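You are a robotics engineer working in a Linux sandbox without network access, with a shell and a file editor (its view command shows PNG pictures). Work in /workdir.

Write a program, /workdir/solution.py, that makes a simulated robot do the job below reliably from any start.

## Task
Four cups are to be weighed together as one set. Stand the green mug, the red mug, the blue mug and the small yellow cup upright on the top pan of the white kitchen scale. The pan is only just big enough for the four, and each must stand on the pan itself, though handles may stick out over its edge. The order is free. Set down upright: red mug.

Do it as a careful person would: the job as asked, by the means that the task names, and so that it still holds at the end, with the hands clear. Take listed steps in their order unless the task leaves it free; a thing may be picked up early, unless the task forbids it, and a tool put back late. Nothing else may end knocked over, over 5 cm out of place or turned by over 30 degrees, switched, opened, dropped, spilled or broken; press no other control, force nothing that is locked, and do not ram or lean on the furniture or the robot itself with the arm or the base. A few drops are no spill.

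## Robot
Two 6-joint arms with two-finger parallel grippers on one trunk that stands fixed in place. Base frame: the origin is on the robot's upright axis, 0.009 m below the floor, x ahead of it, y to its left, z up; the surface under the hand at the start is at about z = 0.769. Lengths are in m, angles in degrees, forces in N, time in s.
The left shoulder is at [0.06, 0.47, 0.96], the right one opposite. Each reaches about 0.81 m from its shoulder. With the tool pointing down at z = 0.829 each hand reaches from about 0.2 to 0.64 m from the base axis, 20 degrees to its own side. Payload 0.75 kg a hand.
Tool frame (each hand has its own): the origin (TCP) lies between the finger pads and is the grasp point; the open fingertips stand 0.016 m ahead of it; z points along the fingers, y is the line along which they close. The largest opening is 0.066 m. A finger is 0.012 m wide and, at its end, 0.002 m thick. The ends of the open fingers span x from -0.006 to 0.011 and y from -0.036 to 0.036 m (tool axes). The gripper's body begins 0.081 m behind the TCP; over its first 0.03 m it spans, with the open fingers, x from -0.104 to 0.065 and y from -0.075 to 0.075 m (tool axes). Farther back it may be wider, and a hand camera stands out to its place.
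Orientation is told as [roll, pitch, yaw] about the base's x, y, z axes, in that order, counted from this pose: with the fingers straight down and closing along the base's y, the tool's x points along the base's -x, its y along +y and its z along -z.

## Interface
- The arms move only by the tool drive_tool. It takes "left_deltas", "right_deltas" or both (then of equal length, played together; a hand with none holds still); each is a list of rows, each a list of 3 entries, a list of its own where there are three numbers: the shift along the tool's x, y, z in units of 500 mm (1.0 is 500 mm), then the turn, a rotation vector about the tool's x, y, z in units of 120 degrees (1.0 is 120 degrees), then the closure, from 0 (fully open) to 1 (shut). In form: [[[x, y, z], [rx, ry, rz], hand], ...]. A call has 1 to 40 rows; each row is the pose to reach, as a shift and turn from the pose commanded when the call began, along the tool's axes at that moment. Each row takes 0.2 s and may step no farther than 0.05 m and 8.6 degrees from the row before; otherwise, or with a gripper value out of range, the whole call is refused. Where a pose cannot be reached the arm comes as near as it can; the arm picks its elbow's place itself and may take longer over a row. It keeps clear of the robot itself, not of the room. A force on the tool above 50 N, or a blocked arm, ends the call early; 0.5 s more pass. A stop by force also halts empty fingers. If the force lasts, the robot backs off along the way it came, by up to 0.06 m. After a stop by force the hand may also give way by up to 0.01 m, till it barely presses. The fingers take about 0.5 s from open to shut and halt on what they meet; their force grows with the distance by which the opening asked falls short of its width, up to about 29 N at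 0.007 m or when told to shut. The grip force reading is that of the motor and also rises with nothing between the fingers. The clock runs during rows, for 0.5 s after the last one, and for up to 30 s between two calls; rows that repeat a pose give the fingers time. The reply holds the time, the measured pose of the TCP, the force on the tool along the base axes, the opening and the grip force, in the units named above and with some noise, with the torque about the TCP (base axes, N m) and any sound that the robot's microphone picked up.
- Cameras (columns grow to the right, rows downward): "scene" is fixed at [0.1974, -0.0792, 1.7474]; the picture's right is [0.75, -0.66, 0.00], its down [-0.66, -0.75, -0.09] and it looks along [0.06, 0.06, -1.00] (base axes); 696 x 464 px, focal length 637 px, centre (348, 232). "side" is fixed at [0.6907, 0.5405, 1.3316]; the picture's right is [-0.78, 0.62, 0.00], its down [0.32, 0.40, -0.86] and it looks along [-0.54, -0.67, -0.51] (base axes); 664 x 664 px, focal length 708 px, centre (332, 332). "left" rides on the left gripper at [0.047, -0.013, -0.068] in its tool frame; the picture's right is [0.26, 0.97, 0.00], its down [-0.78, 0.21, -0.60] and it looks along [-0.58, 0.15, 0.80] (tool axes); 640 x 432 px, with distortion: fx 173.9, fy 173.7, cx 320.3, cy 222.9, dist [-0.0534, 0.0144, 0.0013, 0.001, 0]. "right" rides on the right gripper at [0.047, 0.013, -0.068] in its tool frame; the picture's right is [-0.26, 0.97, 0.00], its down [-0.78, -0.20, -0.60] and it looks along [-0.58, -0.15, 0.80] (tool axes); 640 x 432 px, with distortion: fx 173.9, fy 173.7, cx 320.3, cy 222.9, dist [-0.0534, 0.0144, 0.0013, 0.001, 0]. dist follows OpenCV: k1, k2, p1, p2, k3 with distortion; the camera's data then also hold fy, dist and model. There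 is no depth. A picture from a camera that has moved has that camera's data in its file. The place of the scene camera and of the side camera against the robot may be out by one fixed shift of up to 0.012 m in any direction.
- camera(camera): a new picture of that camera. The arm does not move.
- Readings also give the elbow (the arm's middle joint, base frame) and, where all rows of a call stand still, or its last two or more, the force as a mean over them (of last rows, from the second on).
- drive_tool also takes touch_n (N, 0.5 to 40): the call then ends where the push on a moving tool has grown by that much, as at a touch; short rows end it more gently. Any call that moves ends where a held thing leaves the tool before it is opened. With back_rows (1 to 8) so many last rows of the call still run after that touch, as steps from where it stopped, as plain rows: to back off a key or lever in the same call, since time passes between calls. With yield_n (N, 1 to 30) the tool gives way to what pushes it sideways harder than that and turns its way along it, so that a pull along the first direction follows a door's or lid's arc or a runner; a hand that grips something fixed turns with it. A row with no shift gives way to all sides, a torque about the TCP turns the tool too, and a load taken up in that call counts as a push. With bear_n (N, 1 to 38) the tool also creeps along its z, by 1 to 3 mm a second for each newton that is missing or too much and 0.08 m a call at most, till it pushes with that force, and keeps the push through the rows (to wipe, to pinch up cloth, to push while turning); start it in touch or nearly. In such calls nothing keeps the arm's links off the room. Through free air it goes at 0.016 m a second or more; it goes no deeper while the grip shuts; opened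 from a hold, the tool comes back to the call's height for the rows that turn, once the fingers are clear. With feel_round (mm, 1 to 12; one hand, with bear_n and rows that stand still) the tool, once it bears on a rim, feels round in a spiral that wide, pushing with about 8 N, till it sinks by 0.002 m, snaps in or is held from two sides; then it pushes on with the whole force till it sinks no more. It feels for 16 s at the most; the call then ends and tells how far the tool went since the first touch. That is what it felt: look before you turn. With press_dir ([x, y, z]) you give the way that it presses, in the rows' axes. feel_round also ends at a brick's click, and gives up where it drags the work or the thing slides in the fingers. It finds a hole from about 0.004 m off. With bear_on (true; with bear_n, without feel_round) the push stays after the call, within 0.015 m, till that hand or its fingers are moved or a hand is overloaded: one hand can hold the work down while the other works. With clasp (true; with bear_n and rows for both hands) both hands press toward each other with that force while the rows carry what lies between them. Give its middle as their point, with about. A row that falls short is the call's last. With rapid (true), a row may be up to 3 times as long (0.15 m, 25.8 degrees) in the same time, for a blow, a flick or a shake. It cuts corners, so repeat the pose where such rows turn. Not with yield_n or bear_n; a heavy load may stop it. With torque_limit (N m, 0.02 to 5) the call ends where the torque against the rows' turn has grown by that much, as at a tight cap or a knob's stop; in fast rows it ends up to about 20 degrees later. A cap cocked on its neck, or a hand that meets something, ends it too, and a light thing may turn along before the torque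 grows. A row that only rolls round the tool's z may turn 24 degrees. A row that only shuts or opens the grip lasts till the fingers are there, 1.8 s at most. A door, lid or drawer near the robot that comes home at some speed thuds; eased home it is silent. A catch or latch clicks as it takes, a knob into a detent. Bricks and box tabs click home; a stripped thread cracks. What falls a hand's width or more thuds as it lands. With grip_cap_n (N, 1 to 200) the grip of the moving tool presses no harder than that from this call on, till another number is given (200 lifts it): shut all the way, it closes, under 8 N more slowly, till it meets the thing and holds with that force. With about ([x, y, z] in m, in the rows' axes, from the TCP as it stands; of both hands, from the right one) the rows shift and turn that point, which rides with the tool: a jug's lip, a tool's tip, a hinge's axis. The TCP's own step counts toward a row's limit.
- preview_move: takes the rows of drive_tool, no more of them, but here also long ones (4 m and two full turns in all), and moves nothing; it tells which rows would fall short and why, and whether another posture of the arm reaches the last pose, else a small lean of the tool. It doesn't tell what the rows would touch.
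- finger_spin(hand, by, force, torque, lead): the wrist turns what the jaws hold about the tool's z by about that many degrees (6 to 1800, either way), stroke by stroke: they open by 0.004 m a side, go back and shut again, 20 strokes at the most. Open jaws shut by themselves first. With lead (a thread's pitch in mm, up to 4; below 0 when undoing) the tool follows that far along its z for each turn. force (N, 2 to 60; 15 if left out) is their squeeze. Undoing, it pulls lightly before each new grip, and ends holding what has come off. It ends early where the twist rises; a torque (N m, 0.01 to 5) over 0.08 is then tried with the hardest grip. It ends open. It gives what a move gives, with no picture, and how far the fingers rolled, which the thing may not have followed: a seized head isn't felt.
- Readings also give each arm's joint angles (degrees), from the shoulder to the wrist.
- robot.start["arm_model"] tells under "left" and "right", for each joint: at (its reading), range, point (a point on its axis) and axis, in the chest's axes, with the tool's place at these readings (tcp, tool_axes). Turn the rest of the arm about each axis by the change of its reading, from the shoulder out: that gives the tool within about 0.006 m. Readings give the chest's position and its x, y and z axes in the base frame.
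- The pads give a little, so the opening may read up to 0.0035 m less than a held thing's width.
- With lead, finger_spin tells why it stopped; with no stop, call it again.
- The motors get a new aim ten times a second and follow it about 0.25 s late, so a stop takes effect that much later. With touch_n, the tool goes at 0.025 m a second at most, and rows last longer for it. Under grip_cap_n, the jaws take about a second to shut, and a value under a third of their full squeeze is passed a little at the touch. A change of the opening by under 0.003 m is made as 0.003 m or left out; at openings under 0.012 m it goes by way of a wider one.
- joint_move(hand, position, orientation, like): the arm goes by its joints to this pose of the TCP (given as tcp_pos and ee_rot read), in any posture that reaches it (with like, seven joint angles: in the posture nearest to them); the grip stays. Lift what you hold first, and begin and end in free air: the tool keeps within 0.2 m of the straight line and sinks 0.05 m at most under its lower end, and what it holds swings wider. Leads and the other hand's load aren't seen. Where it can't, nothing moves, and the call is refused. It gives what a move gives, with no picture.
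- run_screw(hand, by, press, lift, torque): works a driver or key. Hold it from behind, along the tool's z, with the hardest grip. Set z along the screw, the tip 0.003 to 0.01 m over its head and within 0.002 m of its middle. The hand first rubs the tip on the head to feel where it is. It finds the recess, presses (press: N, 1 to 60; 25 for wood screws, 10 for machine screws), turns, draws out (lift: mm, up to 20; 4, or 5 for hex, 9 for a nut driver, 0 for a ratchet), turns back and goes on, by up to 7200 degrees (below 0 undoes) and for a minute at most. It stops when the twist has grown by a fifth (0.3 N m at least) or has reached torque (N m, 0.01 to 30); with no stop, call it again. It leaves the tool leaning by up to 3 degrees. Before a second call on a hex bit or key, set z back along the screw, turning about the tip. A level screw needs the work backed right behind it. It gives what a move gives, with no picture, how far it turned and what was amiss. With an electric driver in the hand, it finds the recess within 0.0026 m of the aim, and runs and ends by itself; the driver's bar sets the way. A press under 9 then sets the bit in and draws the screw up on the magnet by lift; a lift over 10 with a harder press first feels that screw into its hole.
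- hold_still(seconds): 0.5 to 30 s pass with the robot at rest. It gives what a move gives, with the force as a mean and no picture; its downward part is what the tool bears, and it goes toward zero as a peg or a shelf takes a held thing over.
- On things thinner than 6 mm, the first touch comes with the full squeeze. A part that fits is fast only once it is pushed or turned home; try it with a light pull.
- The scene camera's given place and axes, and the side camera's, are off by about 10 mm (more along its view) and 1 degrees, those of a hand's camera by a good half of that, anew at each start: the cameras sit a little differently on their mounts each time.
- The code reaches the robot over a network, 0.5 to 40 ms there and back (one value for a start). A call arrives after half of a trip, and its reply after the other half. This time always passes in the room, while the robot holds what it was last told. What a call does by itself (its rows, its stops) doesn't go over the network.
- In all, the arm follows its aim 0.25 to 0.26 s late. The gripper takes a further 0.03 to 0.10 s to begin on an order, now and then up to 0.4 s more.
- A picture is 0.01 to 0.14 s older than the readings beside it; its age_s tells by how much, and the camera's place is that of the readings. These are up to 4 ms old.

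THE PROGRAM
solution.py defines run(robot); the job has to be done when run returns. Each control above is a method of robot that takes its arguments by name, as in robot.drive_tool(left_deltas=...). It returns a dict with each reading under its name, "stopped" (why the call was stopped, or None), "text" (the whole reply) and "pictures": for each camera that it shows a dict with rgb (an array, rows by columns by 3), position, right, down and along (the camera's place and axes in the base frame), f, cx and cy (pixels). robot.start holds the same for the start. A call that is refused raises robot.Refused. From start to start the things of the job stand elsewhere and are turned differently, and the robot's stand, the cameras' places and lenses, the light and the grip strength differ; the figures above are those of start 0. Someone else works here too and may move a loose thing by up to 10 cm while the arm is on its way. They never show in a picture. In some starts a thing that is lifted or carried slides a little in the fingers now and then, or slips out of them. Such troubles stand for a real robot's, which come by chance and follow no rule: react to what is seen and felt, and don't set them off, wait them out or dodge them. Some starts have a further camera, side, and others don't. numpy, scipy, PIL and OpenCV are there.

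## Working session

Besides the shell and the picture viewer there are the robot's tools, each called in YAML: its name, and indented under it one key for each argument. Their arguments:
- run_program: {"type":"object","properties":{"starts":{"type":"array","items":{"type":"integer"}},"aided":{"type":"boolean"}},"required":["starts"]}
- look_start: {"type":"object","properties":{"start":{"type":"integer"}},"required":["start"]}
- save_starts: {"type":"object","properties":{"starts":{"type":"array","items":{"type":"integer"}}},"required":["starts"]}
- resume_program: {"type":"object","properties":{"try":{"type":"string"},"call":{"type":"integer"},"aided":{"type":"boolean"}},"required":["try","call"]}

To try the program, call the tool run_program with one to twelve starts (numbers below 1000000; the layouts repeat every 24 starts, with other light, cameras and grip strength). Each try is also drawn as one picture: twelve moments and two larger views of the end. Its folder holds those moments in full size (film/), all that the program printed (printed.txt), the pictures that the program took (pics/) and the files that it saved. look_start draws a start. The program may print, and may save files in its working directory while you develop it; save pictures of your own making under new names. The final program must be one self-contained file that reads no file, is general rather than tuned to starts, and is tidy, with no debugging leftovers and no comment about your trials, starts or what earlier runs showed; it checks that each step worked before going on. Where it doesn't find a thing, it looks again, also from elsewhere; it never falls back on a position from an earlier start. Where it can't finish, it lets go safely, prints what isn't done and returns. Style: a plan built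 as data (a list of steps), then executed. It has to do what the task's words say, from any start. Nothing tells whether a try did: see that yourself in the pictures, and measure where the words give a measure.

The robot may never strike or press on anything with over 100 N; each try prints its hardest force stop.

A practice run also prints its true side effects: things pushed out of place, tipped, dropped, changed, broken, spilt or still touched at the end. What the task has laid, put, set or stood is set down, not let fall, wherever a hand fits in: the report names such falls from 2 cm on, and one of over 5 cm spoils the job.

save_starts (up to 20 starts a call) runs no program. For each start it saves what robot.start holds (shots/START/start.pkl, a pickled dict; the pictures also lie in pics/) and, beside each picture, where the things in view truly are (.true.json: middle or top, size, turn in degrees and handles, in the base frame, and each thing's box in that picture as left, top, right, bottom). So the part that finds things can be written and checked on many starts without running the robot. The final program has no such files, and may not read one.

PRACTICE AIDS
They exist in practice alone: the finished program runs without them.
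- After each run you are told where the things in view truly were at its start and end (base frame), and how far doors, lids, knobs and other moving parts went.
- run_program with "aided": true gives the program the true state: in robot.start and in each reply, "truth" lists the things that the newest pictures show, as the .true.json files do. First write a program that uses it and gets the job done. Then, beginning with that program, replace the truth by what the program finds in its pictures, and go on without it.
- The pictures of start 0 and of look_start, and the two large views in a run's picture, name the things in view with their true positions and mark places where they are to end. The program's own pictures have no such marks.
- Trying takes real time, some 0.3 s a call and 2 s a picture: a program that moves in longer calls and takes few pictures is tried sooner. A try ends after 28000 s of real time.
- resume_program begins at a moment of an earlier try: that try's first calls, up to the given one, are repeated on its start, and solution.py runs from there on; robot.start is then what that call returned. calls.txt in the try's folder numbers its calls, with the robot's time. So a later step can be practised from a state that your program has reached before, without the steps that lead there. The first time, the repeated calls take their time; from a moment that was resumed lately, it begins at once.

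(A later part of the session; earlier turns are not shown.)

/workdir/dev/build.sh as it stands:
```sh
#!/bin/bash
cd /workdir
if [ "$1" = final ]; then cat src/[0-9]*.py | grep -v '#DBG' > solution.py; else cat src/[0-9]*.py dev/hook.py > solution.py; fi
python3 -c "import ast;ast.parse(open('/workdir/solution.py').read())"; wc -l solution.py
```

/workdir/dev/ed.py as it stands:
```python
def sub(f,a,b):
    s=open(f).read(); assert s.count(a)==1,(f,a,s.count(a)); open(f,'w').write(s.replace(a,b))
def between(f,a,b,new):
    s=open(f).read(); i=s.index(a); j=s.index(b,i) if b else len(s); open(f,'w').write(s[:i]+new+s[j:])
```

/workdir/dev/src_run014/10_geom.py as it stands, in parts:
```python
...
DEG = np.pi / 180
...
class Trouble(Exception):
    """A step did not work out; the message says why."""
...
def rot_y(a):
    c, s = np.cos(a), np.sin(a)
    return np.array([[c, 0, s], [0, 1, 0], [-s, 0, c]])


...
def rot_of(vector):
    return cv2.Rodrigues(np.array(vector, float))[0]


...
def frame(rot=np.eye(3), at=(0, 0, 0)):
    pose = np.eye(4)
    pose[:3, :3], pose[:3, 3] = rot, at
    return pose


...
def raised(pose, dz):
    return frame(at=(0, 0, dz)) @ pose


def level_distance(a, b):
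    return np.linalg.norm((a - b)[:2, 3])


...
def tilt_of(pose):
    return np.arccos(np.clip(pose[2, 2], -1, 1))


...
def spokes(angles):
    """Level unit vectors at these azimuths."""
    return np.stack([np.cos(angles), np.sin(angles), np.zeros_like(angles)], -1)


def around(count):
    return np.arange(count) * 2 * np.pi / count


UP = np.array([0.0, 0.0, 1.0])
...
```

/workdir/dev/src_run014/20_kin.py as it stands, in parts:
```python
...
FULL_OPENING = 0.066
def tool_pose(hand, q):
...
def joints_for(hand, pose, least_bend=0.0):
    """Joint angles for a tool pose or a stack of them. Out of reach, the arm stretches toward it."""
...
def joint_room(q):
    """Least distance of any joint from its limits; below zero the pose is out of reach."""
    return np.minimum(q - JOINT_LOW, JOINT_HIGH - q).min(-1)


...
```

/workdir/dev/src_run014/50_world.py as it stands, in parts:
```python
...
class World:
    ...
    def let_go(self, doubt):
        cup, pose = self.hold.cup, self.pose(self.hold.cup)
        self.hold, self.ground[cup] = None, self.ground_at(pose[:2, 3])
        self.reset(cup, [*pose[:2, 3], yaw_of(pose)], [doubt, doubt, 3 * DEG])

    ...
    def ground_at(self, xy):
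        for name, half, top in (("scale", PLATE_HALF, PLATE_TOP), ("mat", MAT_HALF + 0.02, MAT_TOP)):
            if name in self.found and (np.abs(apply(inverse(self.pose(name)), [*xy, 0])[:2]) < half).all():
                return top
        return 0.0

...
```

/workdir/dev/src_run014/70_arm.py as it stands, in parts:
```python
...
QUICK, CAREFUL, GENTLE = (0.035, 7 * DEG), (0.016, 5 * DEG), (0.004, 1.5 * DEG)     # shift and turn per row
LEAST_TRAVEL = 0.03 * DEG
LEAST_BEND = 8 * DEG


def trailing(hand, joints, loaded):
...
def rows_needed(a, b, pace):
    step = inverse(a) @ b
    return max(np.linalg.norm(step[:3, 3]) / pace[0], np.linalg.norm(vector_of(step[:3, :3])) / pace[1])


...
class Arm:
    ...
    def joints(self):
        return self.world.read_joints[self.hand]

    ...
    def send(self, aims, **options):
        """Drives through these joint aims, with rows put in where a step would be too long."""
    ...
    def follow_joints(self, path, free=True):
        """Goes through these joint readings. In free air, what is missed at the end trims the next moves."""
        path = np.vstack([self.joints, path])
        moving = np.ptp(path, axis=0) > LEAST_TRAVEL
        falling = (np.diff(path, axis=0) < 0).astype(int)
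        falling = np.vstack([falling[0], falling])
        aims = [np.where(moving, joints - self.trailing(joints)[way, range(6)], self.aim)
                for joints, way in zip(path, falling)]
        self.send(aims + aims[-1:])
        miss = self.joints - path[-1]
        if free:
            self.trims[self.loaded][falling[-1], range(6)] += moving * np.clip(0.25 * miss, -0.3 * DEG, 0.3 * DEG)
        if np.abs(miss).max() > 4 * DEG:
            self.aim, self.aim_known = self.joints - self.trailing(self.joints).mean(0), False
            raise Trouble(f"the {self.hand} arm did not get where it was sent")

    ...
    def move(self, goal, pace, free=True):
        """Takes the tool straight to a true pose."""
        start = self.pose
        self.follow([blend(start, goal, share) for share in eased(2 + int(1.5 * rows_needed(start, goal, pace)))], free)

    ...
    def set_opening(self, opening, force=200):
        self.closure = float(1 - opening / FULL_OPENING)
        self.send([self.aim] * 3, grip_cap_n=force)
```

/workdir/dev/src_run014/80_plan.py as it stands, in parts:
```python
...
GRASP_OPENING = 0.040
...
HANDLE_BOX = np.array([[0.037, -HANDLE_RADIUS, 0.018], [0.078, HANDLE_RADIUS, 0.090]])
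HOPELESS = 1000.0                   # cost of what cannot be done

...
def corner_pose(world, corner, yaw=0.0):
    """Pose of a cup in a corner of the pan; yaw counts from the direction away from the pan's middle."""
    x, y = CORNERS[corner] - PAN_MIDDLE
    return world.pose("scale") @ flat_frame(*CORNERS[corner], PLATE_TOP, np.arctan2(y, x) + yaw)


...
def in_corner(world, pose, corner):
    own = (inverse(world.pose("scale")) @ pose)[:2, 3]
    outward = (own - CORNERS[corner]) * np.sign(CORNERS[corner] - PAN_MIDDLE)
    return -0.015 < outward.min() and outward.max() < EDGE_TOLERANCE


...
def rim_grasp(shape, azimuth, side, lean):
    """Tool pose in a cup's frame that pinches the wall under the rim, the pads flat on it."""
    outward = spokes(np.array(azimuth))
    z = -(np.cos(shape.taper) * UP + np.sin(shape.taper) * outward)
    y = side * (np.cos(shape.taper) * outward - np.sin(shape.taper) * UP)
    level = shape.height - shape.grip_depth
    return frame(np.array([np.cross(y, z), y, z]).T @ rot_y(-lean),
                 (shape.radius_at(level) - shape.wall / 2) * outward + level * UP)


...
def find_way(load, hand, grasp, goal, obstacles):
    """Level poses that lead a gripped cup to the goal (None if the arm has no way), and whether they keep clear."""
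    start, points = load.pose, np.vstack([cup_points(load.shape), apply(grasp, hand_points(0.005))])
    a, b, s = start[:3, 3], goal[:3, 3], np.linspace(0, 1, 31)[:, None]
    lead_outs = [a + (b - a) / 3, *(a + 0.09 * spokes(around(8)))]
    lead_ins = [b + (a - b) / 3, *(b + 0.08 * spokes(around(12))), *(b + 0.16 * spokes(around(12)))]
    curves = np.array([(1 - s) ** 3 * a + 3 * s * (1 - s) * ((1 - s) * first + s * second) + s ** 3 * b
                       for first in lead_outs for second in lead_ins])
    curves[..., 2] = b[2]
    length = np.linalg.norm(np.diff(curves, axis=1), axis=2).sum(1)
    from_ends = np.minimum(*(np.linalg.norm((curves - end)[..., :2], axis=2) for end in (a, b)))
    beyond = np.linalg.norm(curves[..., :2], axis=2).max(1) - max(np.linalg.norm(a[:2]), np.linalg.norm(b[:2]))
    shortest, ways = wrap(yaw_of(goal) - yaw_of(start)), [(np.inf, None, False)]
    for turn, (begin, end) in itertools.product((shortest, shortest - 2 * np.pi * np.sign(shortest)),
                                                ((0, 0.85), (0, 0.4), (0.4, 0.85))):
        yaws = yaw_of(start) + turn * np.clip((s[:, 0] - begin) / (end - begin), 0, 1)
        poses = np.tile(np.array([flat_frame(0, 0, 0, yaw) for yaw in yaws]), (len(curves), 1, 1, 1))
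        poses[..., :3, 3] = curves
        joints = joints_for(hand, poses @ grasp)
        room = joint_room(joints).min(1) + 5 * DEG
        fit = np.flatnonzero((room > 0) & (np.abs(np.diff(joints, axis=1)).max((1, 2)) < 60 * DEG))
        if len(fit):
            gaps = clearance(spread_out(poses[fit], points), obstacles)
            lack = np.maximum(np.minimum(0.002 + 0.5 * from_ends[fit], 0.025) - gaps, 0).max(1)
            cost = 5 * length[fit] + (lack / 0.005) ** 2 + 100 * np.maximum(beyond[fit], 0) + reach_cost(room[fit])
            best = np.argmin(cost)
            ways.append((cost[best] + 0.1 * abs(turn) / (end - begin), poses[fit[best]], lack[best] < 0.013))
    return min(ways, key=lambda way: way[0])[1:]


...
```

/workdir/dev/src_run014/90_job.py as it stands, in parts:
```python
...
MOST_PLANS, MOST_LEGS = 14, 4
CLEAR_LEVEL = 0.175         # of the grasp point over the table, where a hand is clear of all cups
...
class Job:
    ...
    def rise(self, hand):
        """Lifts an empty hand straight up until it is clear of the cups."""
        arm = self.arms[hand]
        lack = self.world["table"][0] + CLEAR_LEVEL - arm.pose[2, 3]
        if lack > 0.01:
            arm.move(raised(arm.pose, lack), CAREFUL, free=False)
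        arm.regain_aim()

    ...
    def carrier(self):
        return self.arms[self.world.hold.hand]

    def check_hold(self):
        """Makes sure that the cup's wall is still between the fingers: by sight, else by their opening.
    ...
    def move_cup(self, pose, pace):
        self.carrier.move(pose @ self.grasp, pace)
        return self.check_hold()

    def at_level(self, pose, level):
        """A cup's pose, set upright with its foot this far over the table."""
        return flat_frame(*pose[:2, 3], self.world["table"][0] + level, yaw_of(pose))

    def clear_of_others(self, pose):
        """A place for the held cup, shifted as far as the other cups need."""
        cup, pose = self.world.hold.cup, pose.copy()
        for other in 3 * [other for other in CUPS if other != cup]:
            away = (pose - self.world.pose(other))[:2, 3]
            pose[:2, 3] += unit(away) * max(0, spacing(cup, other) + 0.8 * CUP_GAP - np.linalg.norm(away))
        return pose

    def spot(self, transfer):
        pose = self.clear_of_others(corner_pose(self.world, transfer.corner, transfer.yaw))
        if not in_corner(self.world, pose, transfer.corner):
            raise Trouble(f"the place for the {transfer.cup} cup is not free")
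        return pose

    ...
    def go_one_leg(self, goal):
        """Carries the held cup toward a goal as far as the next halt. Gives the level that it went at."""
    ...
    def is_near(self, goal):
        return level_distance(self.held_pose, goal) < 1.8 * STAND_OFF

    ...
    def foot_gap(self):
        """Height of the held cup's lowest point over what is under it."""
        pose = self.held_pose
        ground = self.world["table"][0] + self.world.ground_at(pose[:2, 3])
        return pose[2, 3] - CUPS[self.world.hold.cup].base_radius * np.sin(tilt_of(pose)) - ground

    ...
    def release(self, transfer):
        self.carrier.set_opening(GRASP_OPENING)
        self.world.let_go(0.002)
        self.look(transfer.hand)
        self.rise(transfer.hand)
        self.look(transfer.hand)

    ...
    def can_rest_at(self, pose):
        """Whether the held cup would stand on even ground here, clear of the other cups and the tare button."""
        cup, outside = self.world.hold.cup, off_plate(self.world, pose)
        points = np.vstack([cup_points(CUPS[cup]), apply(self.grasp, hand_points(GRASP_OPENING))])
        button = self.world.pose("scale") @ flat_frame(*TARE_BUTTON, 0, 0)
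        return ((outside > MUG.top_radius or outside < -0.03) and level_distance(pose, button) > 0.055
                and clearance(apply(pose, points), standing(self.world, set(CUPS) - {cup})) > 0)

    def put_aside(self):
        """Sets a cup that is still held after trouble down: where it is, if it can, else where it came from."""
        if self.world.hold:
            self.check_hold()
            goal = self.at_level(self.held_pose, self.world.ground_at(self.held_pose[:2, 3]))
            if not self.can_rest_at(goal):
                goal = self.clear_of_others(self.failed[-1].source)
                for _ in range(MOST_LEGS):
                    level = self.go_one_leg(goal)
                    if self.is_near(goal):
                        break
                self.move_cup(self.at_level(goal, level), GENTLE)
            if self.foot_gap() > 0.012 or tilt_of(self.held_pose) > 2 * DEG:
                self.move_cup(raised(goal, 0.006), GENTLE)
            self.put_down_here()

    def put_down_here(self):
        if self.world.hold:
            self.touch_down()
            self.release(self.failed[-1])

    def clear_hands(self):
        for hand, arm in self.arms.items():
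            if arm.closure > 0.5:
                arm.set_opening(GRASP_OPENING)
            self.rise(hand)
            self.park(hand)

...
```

```bash
cd /workdir && export OMP_NUM_THREADS=1 && python3 - <<'E'
import sys; sys.path.insert(0,'dev')
from ed import *
sub('src/70_arm.py','''        if np.abs(miss).max() > 4 * DEG:
''','''        if rows_needed(tool_pose(self.hand, self.joints), tool_pose(self.hand, path[-1]), MOST_MISS) > 1:
''')
sub('src/70_arm.py','''LEAST_TRAVEL = 0.03 * DEG
''','''MOST_MISS = (0.03, 5 * DEG)     # shift and turn by which an arm that is not blocked may miss its goal
LEAST_TRAVEL = 0.03 * DEG
''')
sub('src/70_arm.py','''        self.send([self.aim] * 3, grip_cap_n=force)
''','''        self.send([self.aim] * 3, grip_cap_n=force)

    def ease_grip(self):
        """Opens the fingers only a little, so that a wall which clings to one of them is not dragged far."""
        self.set_opening(min(self.opening + 2 * FINGER_CLEARANCE, FULL_OPENING))
''')
sub('src/70_arm.py','''LEAST_BEND = 8 * DEG
''','''LEAST_BEND = 8 * DEG
FINGER_CLEARANCE = 0.008
''')
sub('src/80_plan.py','''    """Tool pose in a cup's frame that pinches the wall under the rim, the pads flat on it."""
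''','''    """Tool pose in a cup's frame that pinches the wall under the rim. Leaning pads bed a little askew on a mug's curve."""
''')
sub('src/80_plan.py','''    return frame(np.array([np.cross(y, z), y, z]).T @ rot_y(-lean),
''','''    askew = side * shape.is_mug * np.array([0.02 + 0.3 * lean ** 2, 0, 0.22 * lean])
    return frame(np.array([np.cross(y, z), y, z]).T @ rot_y(-lean) @ rot_of(-askew),
''')
sub('src/80_plan.py','''        room = joint_room(joints).min(1) + 5 * DEG
''','''        room = joint_room(joints).min(1) - min(LEAST_ROOM, joint_room(joints[0, 0]) - DEG)
''')
sub('src/80_plan.py','''HOPELESS = 1000.0 ''','''LEAST_ROOM = -5 * DEG               # how far a joint may pass the limits that are planned with
HOPELESS = 1000.0 ''')
f='src/90_job.py'
sub(f,'''        """Lifts an empty hand straight up until it is clear of the cups."""
        arm = self.arms[hand]
        lack = self.world["table"][0] + CLEAR_LEVEL - arm.pose[2, 3]
        if lack > 0.01:
            arm.move(raised(arm.pose, lack), CAREFUL, free=False)
''','''        """Lifts an empty hand, along the faces of its pads, until it is clear of the cups."""
        arm = self.arms[hand]
        lack, closing = self.world["table"][0] + CLEAR_LEVEL - arm.pose[2, 3], arm.pose[:3, 1]
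        if lack > 0.01:
            arm.move(frame(at=lack * (UP - closing[2] * closing)) @ arm.pose, CAREFUL, free=False)
''')
sub(f,'''    def spot(self, transfer):
        pose = self.clear_of_others(corner_pose(self.world, transfer.corner, transfer.yaw))
        if not in_corner(self.world, pose, transfer.corner):
            raise Trouble(f"the place for the {transfer.cup} cup is not free")
''','''    def can_reach(self, pose):
        """Whether the arm can give the cup this pose, as it now sits in the fingers."""
        return joint_room(joints_for(self.world.hold.hand, pose @ self.grasp)) > LEAST_ROOM

    def spot(self, transfer):
        pose = self.clear_of_others(corner_pose(self.world, transfer.corner, transfer.yaw))
        if not in_corner(self.world, pose, transfer.corner):
            raise Trouble(f"the place for the {transfer.cup} cup is not free")
        if not self.can_reach(pose):
            raise Trouble(f"the {transfer.cup} cup does not reach its place as it sits in the fingers")
''')
sub(f,'''        self.carrier.set_opening(GRASP_OPENING)
        self.world.let_go(0.002)
''','''        self.carrier.ease_grip()
        self.world.let_go(0.003)
''')
sub(f,'''            if arm.closure > 0.5:
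                arm.set_opening(GRASP_OPENING)
''','''            if arm.closure == 1:
                arm.ease_grip()
''')
between(f,'''    def put_aside(self):''','''    def put_down_here''','''    def resting_place(self):
        """Where to set the held cup down: where it is or close by, if it can stand there, else where it came from."""
        for shift in [0 * UP, *(distance * way for distance in (0.02, 0.04, 0.06) for way in spokes(around(12)))]:
            pose = frame(at=shift) @ self.held_pose
            pose = self.at_level(pose, self.world.ground_at(pose[:2, 3]))
            if self.can_reach(pose) and self.can_rest_at(pose):
                return pose
        return self.clear_of_others(self.failed[-1].source)

    def put_aside(self):
        """Sets down a cup that is still held after trouble."""
        if self.world.hold:
            self.check_hold()
            goal = self.resting_place()
            if level_distance(goal, self.held_pose) > 0.005:
                for _ in range(MOST_LEGS):
                    level = self.go_one_leg(goal)
                    if self.is_near(goal):
                        break
                self.move_cup(self.at_level(goal, level), GENTLE)
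            if self.foot_gap() > 0.012 or tilt_of(self.held_pose) > 2 * DEG:
                self.move_cup(raised(goal, 0.006), GENTLE)
            self.put_down_here()

''')
E
cat dev/ld.py | head -30; cat dev/rp.py | head -30; (python3 dev/a19.py 0 12 > /tmp/a.txt & python3 dev/a19.py 12 24 > /tmp/b.txt; wait; cat /tmp/a.txt /tmp/b.txt)
```

```text
import glob, pickle, json, os, sys, time
def load(upto='99',g=None):
    g={'__name__':'ld'} if g is None else g
    for f in sorted(glob.glob('/workdir/src/[0-9]*.py')):
        if os.path.basename(f)[:2]<=upto: exec(compile(open(f).read(),f,'exec'),g)
    return g
def truth(s):
    th={}
    for f in glob.glob(f'/workdir/shots/{s}/pics/*.true.json'):
        for t in json.load(open(f))['things']: th[(t['name'],tuple(t.get('centre',t.get('top'))))]=t
    return list(th.values())
def layout(tr):
    """true places from a truth list (red/green told apart by side of the scale, at the start)"""
    import numpy as np
    out={}
    for t in tr:
        n=t['name']
        if n=='kitchen scale pan':
            a=np.radians(t['yaw']); out['scale']=np.array([t['top'][0]+0.018*np.sin(a),t['top'][1]-0.018*np.cos(a),a]); out['table']=t['top'][2]-0.021
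    for t in tr:
        n=t['name']
        if n=='kitchen scale': out['scale']=np.array([*t['centre'][:2],np.radians(t['yaw'])])
    sc=out['scale']; c,s=np.cos(sc[2]),np.sin(sc[2])
    out['mat']=np.array([sc[0]+.135*c-.01*s,sc[1]+.135*s+.01*c,sc[2]])
    for t in tr:
        n=t['name']
        if n=='weighing cup': out['yellow']=np.array([*t['centre'][:2],0.])
        if 'mug' in n:
            a=np.radians(t['yaw']); p=np.array(t['centre'][:2])-0.018*np.array([np.cos(a),np.sin(a)])
            k='blue' if n!='mug' else 'green' if (p-sc[:2])@[-s,c]>0 else 'red'
"""replay logged looks: rp.py 'runs/008*' [-v]"""
import sys; sys.path.insert(0,'dev')
from ld import *
from viz import draw
load('60',globals())
np.set_printoptions(linewidth=200,precision=1,suppress=True)
def getw(f):
    d=pickle.load(open(f,'rb')); w=World.__new__(World); w.__dict__.update(pickle.loads(d['world'])); w.hold=d['hold'] and Hold(*d['hold']); w.debug=[]; w.__dict__.setdefault('handle_unseen',set())
    return d,w,View(d['camera'],d['pic'],d['opening'])
def errs(w,tr):
    sc=[t for t in tr if t['name']=='kitchen scale pan']; out={}
    if not sc or 'scale' not in w.found: return out
    for c in CUPS:
        nm={'yellow':'weighing cup','blue':'rinsing mug'}.get(c,'mug'); rel=[]
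        if c not in w.found: continue
        for t in tr:
            if t['name']==nm:
                a=np.radians(t['yaw']); p=np.array(t['centre'][:2])-(0.018*np.array([np.cos(a),np.sin(a)]) if 'mug' in nm else 0)
                rel.append((np.append(rot_z(-np.radians(sc[0]['yaw']))[:2,:2]@(p-sc[0]['top'][:2]),t['foot_top_z'][0]-sc[0]['top'][2]),t))
        P=inverse(w.pose('scale'))@w.pose(c); me=apply(P,CUPS[c].height/2*UP)-[0,.018,.021]; me[2]=P[2,3]-.021-CUPS[c].base_radius*.9*np.sin(tilt_of(P))
        if rel:
            p,t=min(rel,key=lambda r:np.linalg.norm(r[0]-me)); out[c]=(1e3*(me-p),tilt_of(P)/DEG-t['tilt'])
    return out
def one(f):
    d,w,v=getw(f); t=time.time(); conf=take_in(w,v); miss=w.missing; t=time.time()-t
    w2=w.save(); sup=w.refine(v,w.found); res={}
    for name,kind,px,n,off,q in w.debug:
        g=(q>.25)&(abs(off)<2.5)
        if name in CUPS and g.sum()>5: res.setdefault((name,kind),[]).append(off[g].mean())
    w.restore(w2)
0 r1R c0.1 l15 y0 r17/15 w0.29 | g0L c0.6 l25 y0 r19/14 w0.25 | b3R c0.1 l15 y0 r23/19 w0.12 | y2L c0.0 l25 y225 r22/25 w0.13 9
1 g0R c0.0 l15 y0 r20/20 w0.26 | r1R c0.0 l15 y0 r13/30 w0.29 | y2R c0.0 l25 y255 r35/29 w0.13 | b3R c0.8 l15 y30 r18/29 w0.12 9
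2 r1R c0.2 l15 y0 r20/17 w0.28 | y0L c2.7 l5 y315 r26/19 w0.20 | b3R c0.1 l15 y15 r26/20 w0.14 | g2L c0.0 l15 y0 r32/14 w0.19 9
3 r1R c0.3 l15 y0 r10/21 w0.29 | g0L c0.3 l15 y0 r22/23 w0.25 | b3R c0.1 l15 y0 r20/21 w0.12 | y2L c2.6 l5 y240 r25/31 w0.12 9
4 r1R c0.1 l15 y0 r27/15 w0.33 | g0L c0.8 l15 y-15 r13/17 w0.28 | b3R c0.0 l15 y0 r22/24 w0.12 | y2L c1.1 l15 y165 r15/24 w0.12 9
5 r1R c0.1 l15 y0 r14/24 w0.27 | g0R c0.0 l15 y0 r15/32 w0.25 | b3R c0.4 l15 y30 r27/39 w0.12 | y2L c2.0 l25 y270 r18/19 w0.12 10
6 r1R c0.1 l15 y0 r14/26 w0.29 | g0R c0.1 l15 y0 r13/16 w0.25 | b3R c0.1 l15 y0 r16/32 w0.13 | y2L c0.0 l25 y240 r21/16 w0.14 9
7 y0L c0.0 l25 y315 r15/22 w0.20 | r1L c0.0 l15 y0 r23/26 w0.29 | g2L c0.5 l15 y0 r14/35 w0.24 | b3L c0.2 l15 y15 r22/38 w0.12 10
8 g0L c0.2 l15 y0 r13/23 w0.26 | r1R c0.6 l25 y15 r29/16 w0.29 | y2R c0.0 l25 y210 r16/17 w0.14 | b3L c0.2 l15 y15 r24/22 w0.12 10
9 r1R c0.0 l15 y0 r14/29 w0.29 | g0R c0.0 l15 y0 r23/22 w0.25 | b3R c0.1 l15 y15 r14/35 w0.13 | y2R c0.0 l25 y195 r30/18 w0.12 10
10 b1L c1.5 l35 y-15 r23/9 w0.20 | g0L c0.3 l15 y15 r16/14 w0.25 | r3R c0.7 l15 y30 r36/15 w0.21 | y2L c0.0 l25 y240 r21/27 w0.14 9
11 y1R c0.6 l34 y60 r12/14 w0.25 | b0L c0.4 l15 y15 r11/17 w0.26 | r3R c0.4 l15 y30 r20/15 w0.23 | g2L c0.8 l15 y-30 r16/28 w0.20 9
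12 g0L c0.2 l15 y0 r31/20 w0.28 | r1R c0.2 l15 y0 r13/18 w0.29 | y2R c0.1 l15 y210 r17/15 w0.12 | b3L c0.3 l15 y15 r24/21 w0.12 9
13 y0L c0.0 l25 y330 r22/16 w0.18 | r1R c0.7 l25 y15 r27/12 w0.29 | g2L c0.2 l15 y-15 r17/16 w0.20 | b3L c0.5 l15 y15 r19/13 w0.12 8
14 r1R c0.1 l15 y0 r35/15 w0.29 | g0L c0.2 l15 y15 r15/13 w0.26 | b3R c0.0 l15 y0 r21/27 w0.12 | y2L c0.9 l15 y165 r16/22 w0.11 9
15 g0L c0.2 l15 y0 r39/14 w0.26 | r1R c2.1 l35 y15 r30/11 w0.29 | y2L c0.0 l25 y255 r22/17 w0.11 | b3L c0.2 l15 y15 r25/17 w0.12 8
16 b1R c0.2 l15 y0 r20/15 w0.20 | g0L c0.3 l15 y15 r17/24 w0.25 | r3R c0.4 l15 y-15 r13/14 w0.32 | y2R c1.7 l15 y165 r24/14 w0.12 9
17 r1R c0.1 l15 y0 r12/25 w0.29 | g0R c0.2 l15 y0 r10/15 w0.25 | b3R c0.1 l15 y0 r18/28 w0.12 | y2L c0.0 l25 y240 r26/20 w0.13 9
18 g0L c0.8 l15 y-15 r18/18 w0.24 | r1R c0.2 l15 y-15 r13/18 w0.29 | y2R c0.5 l15 y210 r25/18 w0.11 | b3L c0.2 l15 y15 r18/16 w0.12 9
19 r1R c0.0 l15 y0 r20/27 w0.29 | g0R c0.0 l15 y0 r29/22 w0.26 | b3R c0.1 l15 y15 r13/35 w0.12 | y2R c0.0 l25 y240 r28/29 w0.13 10
20 g0L c0.4 l15 y-30 r18/15 w0.27 | r1R c0.3 l15 y0 r13/12 w0.29 | y2L c0.1 l25 y270 r32/22 w0.15 | b3L c0.2 l15 y15 r20/24 w0.12 10
21 r1L c0.0 l15 y0 r14/15 w0.28 | g0L c0.0 l15 y0 r15/23 w0.25 | b3L c1.3 l25 y0 r19/26 w0.15 | y2L c0.1 l25 y165 r19/20 w0.12 9
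22 y0R c0.0 l25 y330 r18/18 w0.20 | r1R c0.0 l15 y0 r16/28 w0.29 | g2R c0.0 l15 y0 r16/33 w0.19 | b3R c0.7 l15 y30 r19/31 w0.14 10
23 g0L c0.2 l15 y0 r39/14 w0.25 | r1R c0.2 l15 y-15 r13/13 w0.27 | y2L c2.7 l5 y240 r21/30 w0.11 | b3L c0.2 l15 y15 r22/27 w0.12 10
```

```bash
cd /workdir && dev/build.sh
```

```text
1843 solution.py
```

run_program:
  starts: [63,58,65,70,71,72,73,74,75,76,82,87]
  aided: true

```text
start 63: the program ran to its end; ended at 461 s after 248 calls; force stops 0; side effects: none; picture: runs/016_start63/film.png
truly, at the start (base frame, m): weighing cup middle [0.355, 0.105, 0.792], turned -94.0 degrees; kitchen scale pan top [0.507, 0.043, 0.788], turned -4.0 degrees; rinsing mug middle [0.345, -0.052, 0.814], turned -94.0 degrees; mug middle [0.334, -0.202, 0.814], turned -94.0 degrees; mug middle [0.361, 0.239, 0.814], turned -3.0 degrees; kitchen scale middle [0.505, 0.025, 0.779], turned -4.0 degrees; kitchen scale tare button middle [0.554, -0.065, 0.789], slid to -0.0 (shut 0.0, open 0.002)
truly, at the end (base frame, m): weighing cup middle [0.468, 0.09, 0.813], turned -68.0 degrees; kitchen scale pan top [0.506, 0.046, 0.788], turned -6.0 degrees; rinsing mug middle [0.45, -0.007, 0.835], turned -126.0 degrees; mug middle [0.553, -0.016, 0.835], turned -59.0 degrees; mug middle [0.564, 0.094, 0.835], turned 37.0 degrees; probe thermometer middle [0.538, -0.598, 0.775], turned -94.0 degrees; heat gun middle [0.61, -0.646, 0.796], turned 86.0 degrees
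truly, parts that move: kitchen scale tare button slides from 0 (shut) to 2 (open) mm: -0 at the start, -0 to -0 on the way, -0 at the end; thermometer button slides from 0 (shut) to 2 (open) mm: -0 at the start, -0 to -0 on the way, -0 at the end; heat gun switch slides from 0 (shut) to 10 (open) mm: 0 at the start, 0 to 0 on the way, 0 at the end
Planning anew: the green cup has slid in the fingers
Planning anew: the red cup does not reach its place as it sits in the fingers
Planning anew: the red cup has slid in the fingers
Planning anew: the red cup does not reach its place as it sits in the fingers
Planning anew: the red cup does not reach its place as it sits in the fingers
All four cups stand on the pan.

start 58: the program ran to its end; ended at 243 s after 129 calls; force stops 0; side effects: none; picture: runs/016_start58/film.png
truly, at the start (base frame, m): weighing cup middle [0.33, 0.081, 0.794], turned 5.0 degrees; kitchen scale pan top [0.517, 0.031, 0.79], turned 5.0 degrees; rinsing mug middle [0.372, -0.088, 0.816], turned -85.0 degrees; mug middle [0.379, -0.213, 0.816], turned -174.0 degrees; mug middle [0.343, 0.237, 0.816], turned 95.0 degrees; kitchen scale tare button middle [0.581, -0.068, 0.791], slid to -0.0 (shut 0.0, open 0.002); kitchen scale middle [0.519, 0.013, 0.781], turned 5.0 degrees; green bowl middle [0.704, -0.091, 0.802], turned -85.0 degrees; cutting mat middle [0.652, 0.035, 0.77], turned -85.0 degrees; white bowl middle [0.71, 0.166, 0.802], turned -85.0 degrees; plastic lump middle [0.676, 0.056, 0.777]; ceramic tile middle [0.702, -0.362, 0.772], turned -80.0 degrees; ball-ended modelling tool middle [0.768, -0.206, 0.776], turned 23.0 degrees
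truly, at the end (base frame, m): weighing cup middle [0.472, 0.068, 0.815], turned 27.0 degrees; kitchen scale pan top [0.517, 0.031, 0.79], turned 5.0 degrees; rinsing mug middle [0.582, -0.017, 0.837], turned -38.0 degrees; mug middle [0.467, -0.027, 0.837], turned -132.0 degrees; mug middle [0.568, 0.087, 0.837], turned 38.0 degrees
truly, parts that move: kitchen scale tare button slides from 0 (shut) to 2 (open) mm: -0 at the start, -0 to -0 on the way, -0 at the end
Planning anew: the red cup has been moved
All four cups stand on the pan.

start 65: the program ran to its end; ended at 310 s after 161 calls; force stops 0; side effects: none; picture: runs/016_start65/film.png
truly, at the start (base frame, m): weighing cup middle [0.303, -0.054, 0.785], turned -175.0 degrees; kitchen scale pan top [0.461, -0.07, 0.781], turned 3.0 degrees; rinsing mug middle [0.313, -0.185, 0.807], turned -87.0 degrees; mug middle [0.321, -0.334, 0.807], turned -87.0 degrees; mug middle [0.294, 0.141, 0.807], turned 93.0 degrees; kitchen scale middle [0.462, -0.088, 0.772], turned 3.0 degrees; kitchen scale tare button middle [0.522, -0.171, 0.782], slid to -0.0 (shut 0.0, open 0.002); cutting mat middle [0.596, -0.071, 0.761], turned -87.0 degrees; plastic lump middle [0.621, -0.05, 0.768]; white bowl middle [0.659, 0.058, 0.793], turned -87.0 degrees; ceramic tile middle [0.634, -0.469, 0.763], turned -82.0 degrees; green bowl middle [0.644, -0.198, 0.793], turned -87.0 degrees; ball-ended modelling tool middle [0.705, -0.315, 0.767], turned 21.0 degrees
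truly, at the end (base frame, m): weighing cup middle [0.502, -0.027, 0.806], turned -160.0 degrees; kitchen scale pan top [0.461, -0.07, 0.781], turned 3.0 degrees; rinsing mug middle [0.41, -0.125, 0.828], turned -135.0 degrees; mug middle [0.52, -0.122, 0.828], turned -42.0 degrees; mug middle [0.412, -0.012, 0.828], turned 108.0 degrees; probe thermometer middle [0.572, -0.703, 0.768], turned -87.0 degrees
truly, parts that move: kitchen scale tare button slides from 0 (shut) to 2 (open) mm: -0 at the start, -0 to -0 on the way, -0 at the end; thermometer button slides from 0 (shut) to 2 (open) mm: -0 at the start, -0 to -0 on the way, -0 at the end
Planning anew: the green cup has slid in the fingers
Planning anew: the right hand does not see the green cup
All four cups stand on the pan.

start 70: the program ran to its end; ended at 258 s after 142 calls; force stops 0; side effects: none; picture: runs/016_start70/film.png
truly, at the start (base frame, m): weighing cup middle [0.511, -0.516, 0.789], turned -141.0 degrees; kitchen scale pan top [0.567, -0.67, 0.785], turned -51.0 degrees; rinsing mug middle [0.37, -0.603, 0.811], turned -141.0 degrees; mug middle [0.27, -0.708, 0.811], turned -141.0 degrees; mug middle [0.634, -0.416, 0.811], turned 127.0 degrees; kitchen scale middle [0.553, -0.681, 0.776], turned -51.0 degrees
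truly, at the end (base frame, m): weighing cup middle [0.625, -0.678, 0.81], turned -179.0 degrees; kitchen scale pan top [0.567, -0.67, 0.785], turned -51.0 degrees; rinsing mug middle [0.495, -0.675, 0.832], turned -141.0 degrees; mug middle [0.559, -0.746, 0.832], turned -95.0 degrees; mug middle [0.574, -0.595, 0.832], turned 83.0 degrees
truly, parts that move: kitchen scale tare button slides from 0 (shut) to 2 (open) mm: -0 at the start, -0 to -0 on the way, -0 at the end
Planning anew: the right arm stopped: stopped in row 8 (right hand): the held thing left the tool; the commanded pose is now the measured one
All four cups stand on the pan.

start 71: the program ran to its end; ended at 220 s after 124 calls; force stops 0; side effects: none; picture: runs/016_start71/film.png
truly, at the start (base frame, m): weighing cup middle [0.271, 0.084, 0.779], turned -85.0 degrees; kitchen scale pan top [0.43, 0.045, 0.775], turned 5.0 degrees; rinsing mug middle [0.284, -0.073, 0.801], turned -85.0 degrees; mug middle [0.314, -0.221, 0.801], turned -84.0 degrees; mug middle [0.258, 0.251, 0.801], turned 95.0 degrees; kitchen scale tare button middle [0.494, -0.054, 0.776], slid to -0.0 (shut 0.0, open 0.002); kitchen scale middle [0.432, 0.027, 0.766], turned 5.0 degrees; green bowl middle [0.616, -0.078, 0.787], turned -85.0 degrees; cutting mat middle [0.565, 0.048, 0.755], turned -85.0 degrees; plastic lump middle [0.589, 0.069, 0.762]; white bowl middle [0.624, 0.178, 0.787], turned -85.0 degrees; ball-ended modelling tool middle [0.68, -0.193, 0.761], turned 23.0 degrees; ceramic tile middle [0.613, -0.349, 0.757], turned -80.0 degrees
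truly, at the end (base frame, m): weighing cup middle [0.386, 0.082, 0.8], turned -65.0 degrees; kitchen scale pan top [0.43, 0.045, 0.775], turned 5.0 degrees; rinsing mug middle [0.383, -0.017, 0.822], turned -114.0 degrees; mug middle [0.485, -0.007, 0.822], turned -56.0 degrees; mug middle [0.478, 0.104, 0.822], turned 52.0 degrees; probe thermometer middle [0.557, -0.584, 0.762], turned -85.0 degrees
truly, parts that move: kitchen scale tare button slides from 0 (shut) to 2 (open) mm: -0 at the start, -0 to -0 on the way, -0 at the end; heat gun switch slides from 0 (shut) to 10 (open) mm: 0 at the start, 0 to 0 on the way, 0 at the end; thermometer button slides from 0 (shut) to 2 (open) mm: -0 at the start, -0 to -0 on the way, -0 at the end
All four cups stand on the pan.

start 72: the program ran to its end; ended at 234 s after 127 calls; force stops 0; side effects: none; picture: runs/016_start72/film.png
truly, at the start (base frame, m): weighing cup middle [0.325, -0.025, 0.794], turned 3.0 degrees; kitchen scale pan top [0.487, -0.036, 0.79], turned 5.0 degrees; rinsing mug middle [0.342, -0.155, 0.817], turned -85.0 degrees; mug middle [0.355, -0.304, 0.817], turned -85.0 degrees; mug middle [0.314, 0.17, 0.817], turned 95.0 degrees; kitchen scale middle [0.489, -0.054, 0.781], turned 5.0 degrees; kitchen scale tare button middle [0.551, -0.134, 0.791], slid to -0.0 (shut 0.0, open 0.002); cutting mat middle [0.622, -0.032, 0.771], turned -85.0 degrees; plastic lump middle [0.646, -0.011, 0.777]; white bowl middle [0.681, 0.099, 0.803], turned -85.0 degrees; green bowl middle [0.674, -0.158, 0.803], turned -85.0 degrees
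truly, at the end (base frame, m): weighing cup middle [0.444, 0.001, 0.815], turned 9.0 degrees; kitchen scale pan top [0.487, -0.036, 0.79], turned 5.0 degrees; rinsing mug middle [0.436, -0.094, 0.838], turned -132.0 degrees; mug middle [0.544, -0.086, 0.838], turned -40.0 degrees; mug middle [0.54, 0.023, 0.838], turned 47.0 degrees
truly, parts that move: kitchen scale tare button slides from 0 (shut) to 2 (open) mm: -0 at the start, -0 to -0 on the way, -0 at the end
All four cups stand on the pan.

start 73: the program ran to its end; ended at 254 s after 128 calls; force stops 0; side effects: none; picture: runs/016_start73/film.png
truly, at the start (base frame, m): weighing cup middle [0.534, -0.442, 0.784], turned 41.0 degrees; kitchen scale pan top [0.573, -0.628, 0.78], turned -49.0 degrees; rinsing mug middle [0.391, -0.581, 0.807], turned -139.0 degrees; mug middle [0.278, -0.68, 0.807], turned -139.0 degrees; mug middle [0.637, -0.367, 0.807], turned 41.0 degrees; kitchen scale middle [0.56, -0.64, 0.771], turned -49.0 degrees
truly, at the end (base frame, m): weighing cup middle [0.578, -0.57, 0.805], turned 20.0 degrees; kitchen scale pan top [0.573, -0.628, 0.78], turned -49.0 degrees; rinsing mug middle [0.502, -0.634, 0.828], turned -151.0 degrees; mug middle [0.57, -0.706, 0.828], turned -91.0 degrees; mug middle [0.651, -0.635, 0.828], turned -4.0 degrees
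truly, parts that move: kitchen scale tare button slides from 0 (shut) to 2 (open) mm: -0 at the start, -0 to -0 on the way, -0 at the end; thermometer button slides from 0 (shut) to 2 (open) mm: -0 at the start, -0 to -0 on the way, -0 at the end
Planning anew: the right hand does not see the red cup
All four cups stand on the pan.

start 74: the program ran to its end; ended at 281 s after 149 calls; force stops 0; side effects: none; picture: runs/016_start74/film.png
truly, at the start (base frame, m): weighing cup middle [0.279, 0.026, 0.777], turned -83.0 degrees; kitchen scale pan top [0.439, -0.007, 0.773], turned 7.0 degrees; rinsing mug middle [0.268, -0.11, 0.799], turned -82.0 degrees; mug middle [0.316, -0.279, 0.799], turned -83.0 degrees; mug middle [0.253, 0.171, 0.799], turned -173.0 degrees; kitchen scale middle [0.441, -0.024, 0.764], turned 7.0 degrees; kitchen scale tare button middle [0.506, -0.103, 0.774], slid to -0.0 (shut 0.0, open 0.002); cutting mat middle [0.574, 0.002, 0.753], turned -83.0 degrees; ceramic tile middle [0.637, -0.393, 0.755], turned -78.0 degrees; plastic lump middle [0.597, 0.024, 0.76]; green bowl middle [0.629, -0.122, 0.785], turned -83.0 degrees; white bowl middle [0.628, 0.134, 0.785], turned -83.0 degrees; ball-ended modelling tool middle [0.698, -0.235, 0.759], turned 25.0 degrees; thermometer button middle [0.58, -0.545, 0.768], slid to -0.0 (shut 0.0, open 0.002); probe thermometer middle [0.59, -0.631, 0.76], turned -83.0 degrees; wooden modelling stick middle [0.748, -0.108, 0.758], turned -59.0 degrees
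truly, at the end (base frame, m): weighing cup middle [0.476, 0.039, 0.798], turned 46.0 degrees; kitchen scale pan top [0.439, -0.007, 0.773], turned 7.0 degrees; rinsing mug middle [0.396, -0.069, 0.82], turned -111.0 degrees; mug middle [0.498, -0.053, 0.82], turned -37.0 degrees; mug middle [0.379, 0.039, 0.82], turned 144.0 degrees; spoon middle [0.511, 0.644, 0.761], turned -2.0 degrees; slotted spoon middle [0.592, 0.583, 0.763], turned 12.0 degrees; thermometer button middle [0.58, -0.545, 0.768], slid to -0.0 (shut 0.0, open 0.002)
truly, parts that move: kitchen scale tare button slides from 0 (shut) to 2 (open) mm: -0 at the start, -0 to -0 on the way, -0 at the end; thermometer button slides from 0 (shut) to 2 (open) mm: -0 at the start, -0 to -0 on the way, -0 at the end
Planning anew: the yellow cup has been moved
All four cups stand on the pan.

start 75: the program ran to its end; ended at 231 s after 126 calls; force stops 0; side effects: none; picture: runs/016_start75/film.png
truly, at the start (base frame, m): weighing cup middle [0.266, 0.03, 0.779], turned -84.0 degrees; kitchen scale pan top [0.426, -0.004, 0.775], turned 6.0 degrees; rinsing mug middle [0.292, -0.134, 0.801], turned -83.0 degrees; mug middle [0.3, -0.276, 0.801], turned -84.0 degrees; mug middle [0.247, 0.197, 0.801], turned 96.0 degrees; kitchen scale tare button middle [0.492, -0.101, 0.776], slid to -0.0 (shut 0.0, open 0.002); kitchen scale middle [0.428, -0.022, 0.766], turned 6.0 degrees; green bowl middle [0.615, -0.121, 0.787], turned -84.0 degrees; cutting mat middle [0.561, 0.003, 0.755], turned -84.0 degrees; plastic lump middle [0.584, 0.025, 0.762]; white bowl middle [0.615, 0.135, 0.787], turned -84.0 degrees; ceramic tile middle [0.62, -0.392, 0.757], turned -79.0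 degrees; ball-ended modelling tool middle [0.682, -0.234, 0.761], turned 24.0 degrees
truly, at the end (base frame, m): weighing cup middle [0.38, 0.033, 0.8], turned 170.0 degrees; kitchen scale pan top [0.426, -0.004, 0.775], turned 6.0 degrees; rinsing mug middle [0.376, -0.063, 0.822], turned -132.0 degrees; mug middle [0.487, -0.051, 0.822], turned -37.0 degrees; mug middle [0.477, 0.053, 0.822], turned 39.0 degrees; spoon middle [0.503, 0.646, 0.762], turned -3.0 degrees; thermometer button middle [0.562, -0.544, 0.77], slid to -0.0 (shut 0.0, open 0.002); slotted spoon middle [0.583, 0.585, 0.765], turned 11.0 degrees; probe thermometer middle [0.572, -0.629, 0.762], turned -84.0 degrees
truly, parts that move: kitchen scale tare button slides from 0 (shut) to 2 (open) mm: -0 at the start, -0 to -0 on the way, -0 at the end; thermometer button slides from 0 (shut) to 2 (open) mm: -0 at the start, -0 to -0 on the way, -0 at the end
All four cups stand on the pan.

start 76: the program ran to its end; ended at 242 s after 133 calls; force stops 0; side effects: none; picture: runs/016_start76/film.png
truly, at the start (base frame, m): weighing cup middle [0.283, 0.016, 0.787], turned -89.0 degrees; kitchen scale pan top [0.439, -0.032, 0.783], turned 1.0 degrees; rinsing mug middle [0.286, -0.142, 0.809], turned -89.0 degrees; mug middle [0.263, -0.334, 0.809], turned -88.0 degrees; mug middle [0.262, 0.163, 0.809], turned -87.0 degrees; kitchen scale middle [0.439, -0.05, 0.774], turned 1.0 degrees; kitchen scale tare button middle [0.496, -0.135, 0.784], slid to -0.0 (shut 0.0, open 0.002); cutting mat middle [0.574, -0.037, 0.763], turned -89.0 degrees; plastic lump middle [0.599, -0.018, 0.77]; white bowl middle [0.64, 0.089, 0.795], turned -89.0 degrees;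 green bowl middle [0.617, -0.166, 0.795], turned -89.0 degrees; ball-ended modelling tool middle [0.674, -0.285, 0.769], turned 19.0 degrees; ceramic tile middle [0.598, -0.437, 0.765], turned -84.0 degrees; checked tea towel middle [0.617, 0.387, 0.773], its own corners [[0.501, 0.469, 0.765], [0.499, 0.459, 0.771], [0.493, 0.452, 0.777], [0.512, 0.471, 0.78]], 26% lying open
truly, at the end (base frame, m): weighing cup middle [0.396, 0.009, 0.808], turned -146.0 degrees; kitchen scale pan top [0.439, -0.032, 0.783], turned 1.0 degrees; rinsing mug middle [0.385, -0.088, 0.83], turned -134.0 degrees; mug middle [0.493, -0.085, 0.83], turned -47.0 degrees; mug middle [0.495, 0.019, 0.83], turned 29.0 degrees; probe thermometer middle [0.528, -0.668, 0.77], turned -89.0 degrees; heat gun middle [0.604, -0.709, 0.791], turned 91.0 degrees
truly, parts that move: kitchen scale tare button slides from 0 (shut) to 2 (open) mm: -0 at the start, -0 to -0 on the way, -0 at the end; thermometer button slides from 0 (shut) to 2 (open) mm: -0 at the start, -0 to -0 on the way, -0 at the end
All four cups stand on the pan.

start 82: the program ran to its end; ended at 329 s after 183 calls; force stops 0; side effects: none; picture: runs/016_start82/film.png
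truly, at the start (base frame, m): weighing cup middle [0.33, 0.081, 0.794], turned 5.0 degrees; kitchen scale pan top [0.517, 0.031, 0.79], turned 5.0 degrees; rinsing mug middle [0.372, -0.088, 0.816], turned -85.0 degrees; mug middle [0.379, -0.213, 0.816], turned -174.0 degrees; mug middle [0.343, 0.237, 0.816], turned 95.0 degrees; kitchen scale middle [0.519, 0.013, 0.781], turned 5.0 degrees; kitchen scale tare button middle [0.581, -0.068, 0.791], slid to -0.0 (shut 0.0, open 0.002); cutting mat middle [0.652, 0.035, 0.77], turned -85.0 degrees; white bowl middle [0.71, 0.166, 0.802], turned -85.0 degrees; plastic lump middle [0.676, 0.056, 0.777]; green bowl middle [0.704, -0.091, 0.802], turned -85.0 degrees
truly, at the end (base frame, m): weighing cup middle [0.471, 0.069, 0.815], turned 10.0 degrees; kitchen scale pan top [0.517, 0.031, 0.79], turned 5.0 degrees; rinsing mug middle [0.577, -0.018, 0.837], turned -37.0 degrees; mug middle [0.467, -0.026, 0.837], turned -127.0 degrees; mug middle [0.566, 0.092, 0.837], turned 51.0 degrees
truly, parts that move: kitchen scale tare button slides from 0 (shut) to 2 (open) mm: -0 at the start, -0 to -0 on the way, -0 at the end
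Planning anew: the green cup has been moved
Planning anew: the left arm stopped: stopped in row 13 (left hand): the held thing left the tool; the commanded pose is now the measured one
Planning anew: the red cup has slid in the fingers
All four cups stand on the pan.

start 87: the program ran to its end; ended at 259 s after 139 calls; force stops 0; side effects: none; picture: runs/016_start87/film.png
truly, at the start (base frame, m): weighing cup middle [0.355, 0.105, 0.792], turned -94.0 degrees; kitchen scale pan top [0.507, 0.043, 0.788], turned -4.0 degrees; rinsing mug middle [0.345, -0.052, 0.814], turned -94.0 degrees; mug middle [0.334, -0.202, 0.814], turned -94.0 degrees; mug middle [0.361, 0.239, 0.814], turned -3.0 degrees; kitchen scale tare button middle [0.554, -0.065, 0.789], slid to -0.0 (shut 0.0, open 0.002); kitchen scale middle [0.505, 0.025, 0.779], turned -4.0 degrees; green bowl middle [0.672, -0.107, 0.8], turned -94.0 degrees; cutting mat middle [0.641, 0.026, 0.768], turned -94.0 degrees
truly, at the end (base frame, m): weighing cup middle [0.468, 0.087, 0.813], turned -63.0 degrees; kitchen scale pan top [0.507, 0.043, 0.788], turned -4.0 degrees; rinsing mug middle [0.556, -0.013, 0.835], turned -60.0 degrees; mug middle [0.458, -0.011, 0.835], turned -107.0 degrees; mug middle [0.564, 0.093, 0.835], turned 40.0 degrees; probe thermometer middle [0.538, -0.599, 0.775], turned -94.0 degrees
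truly, parts that move: kitchen scale tare button slides from 0 (shut) to 2 (open) mm: -0 at the start, -0 to -0 on the way, -0 at the end; heat gun switch slides from 0 (shut) to 10 (open) mm: 0 at the start, 0 to 0 on the way, 0 at the end
Planning anew: the yellow cup has been moved
All four cups stand on the pan.
```

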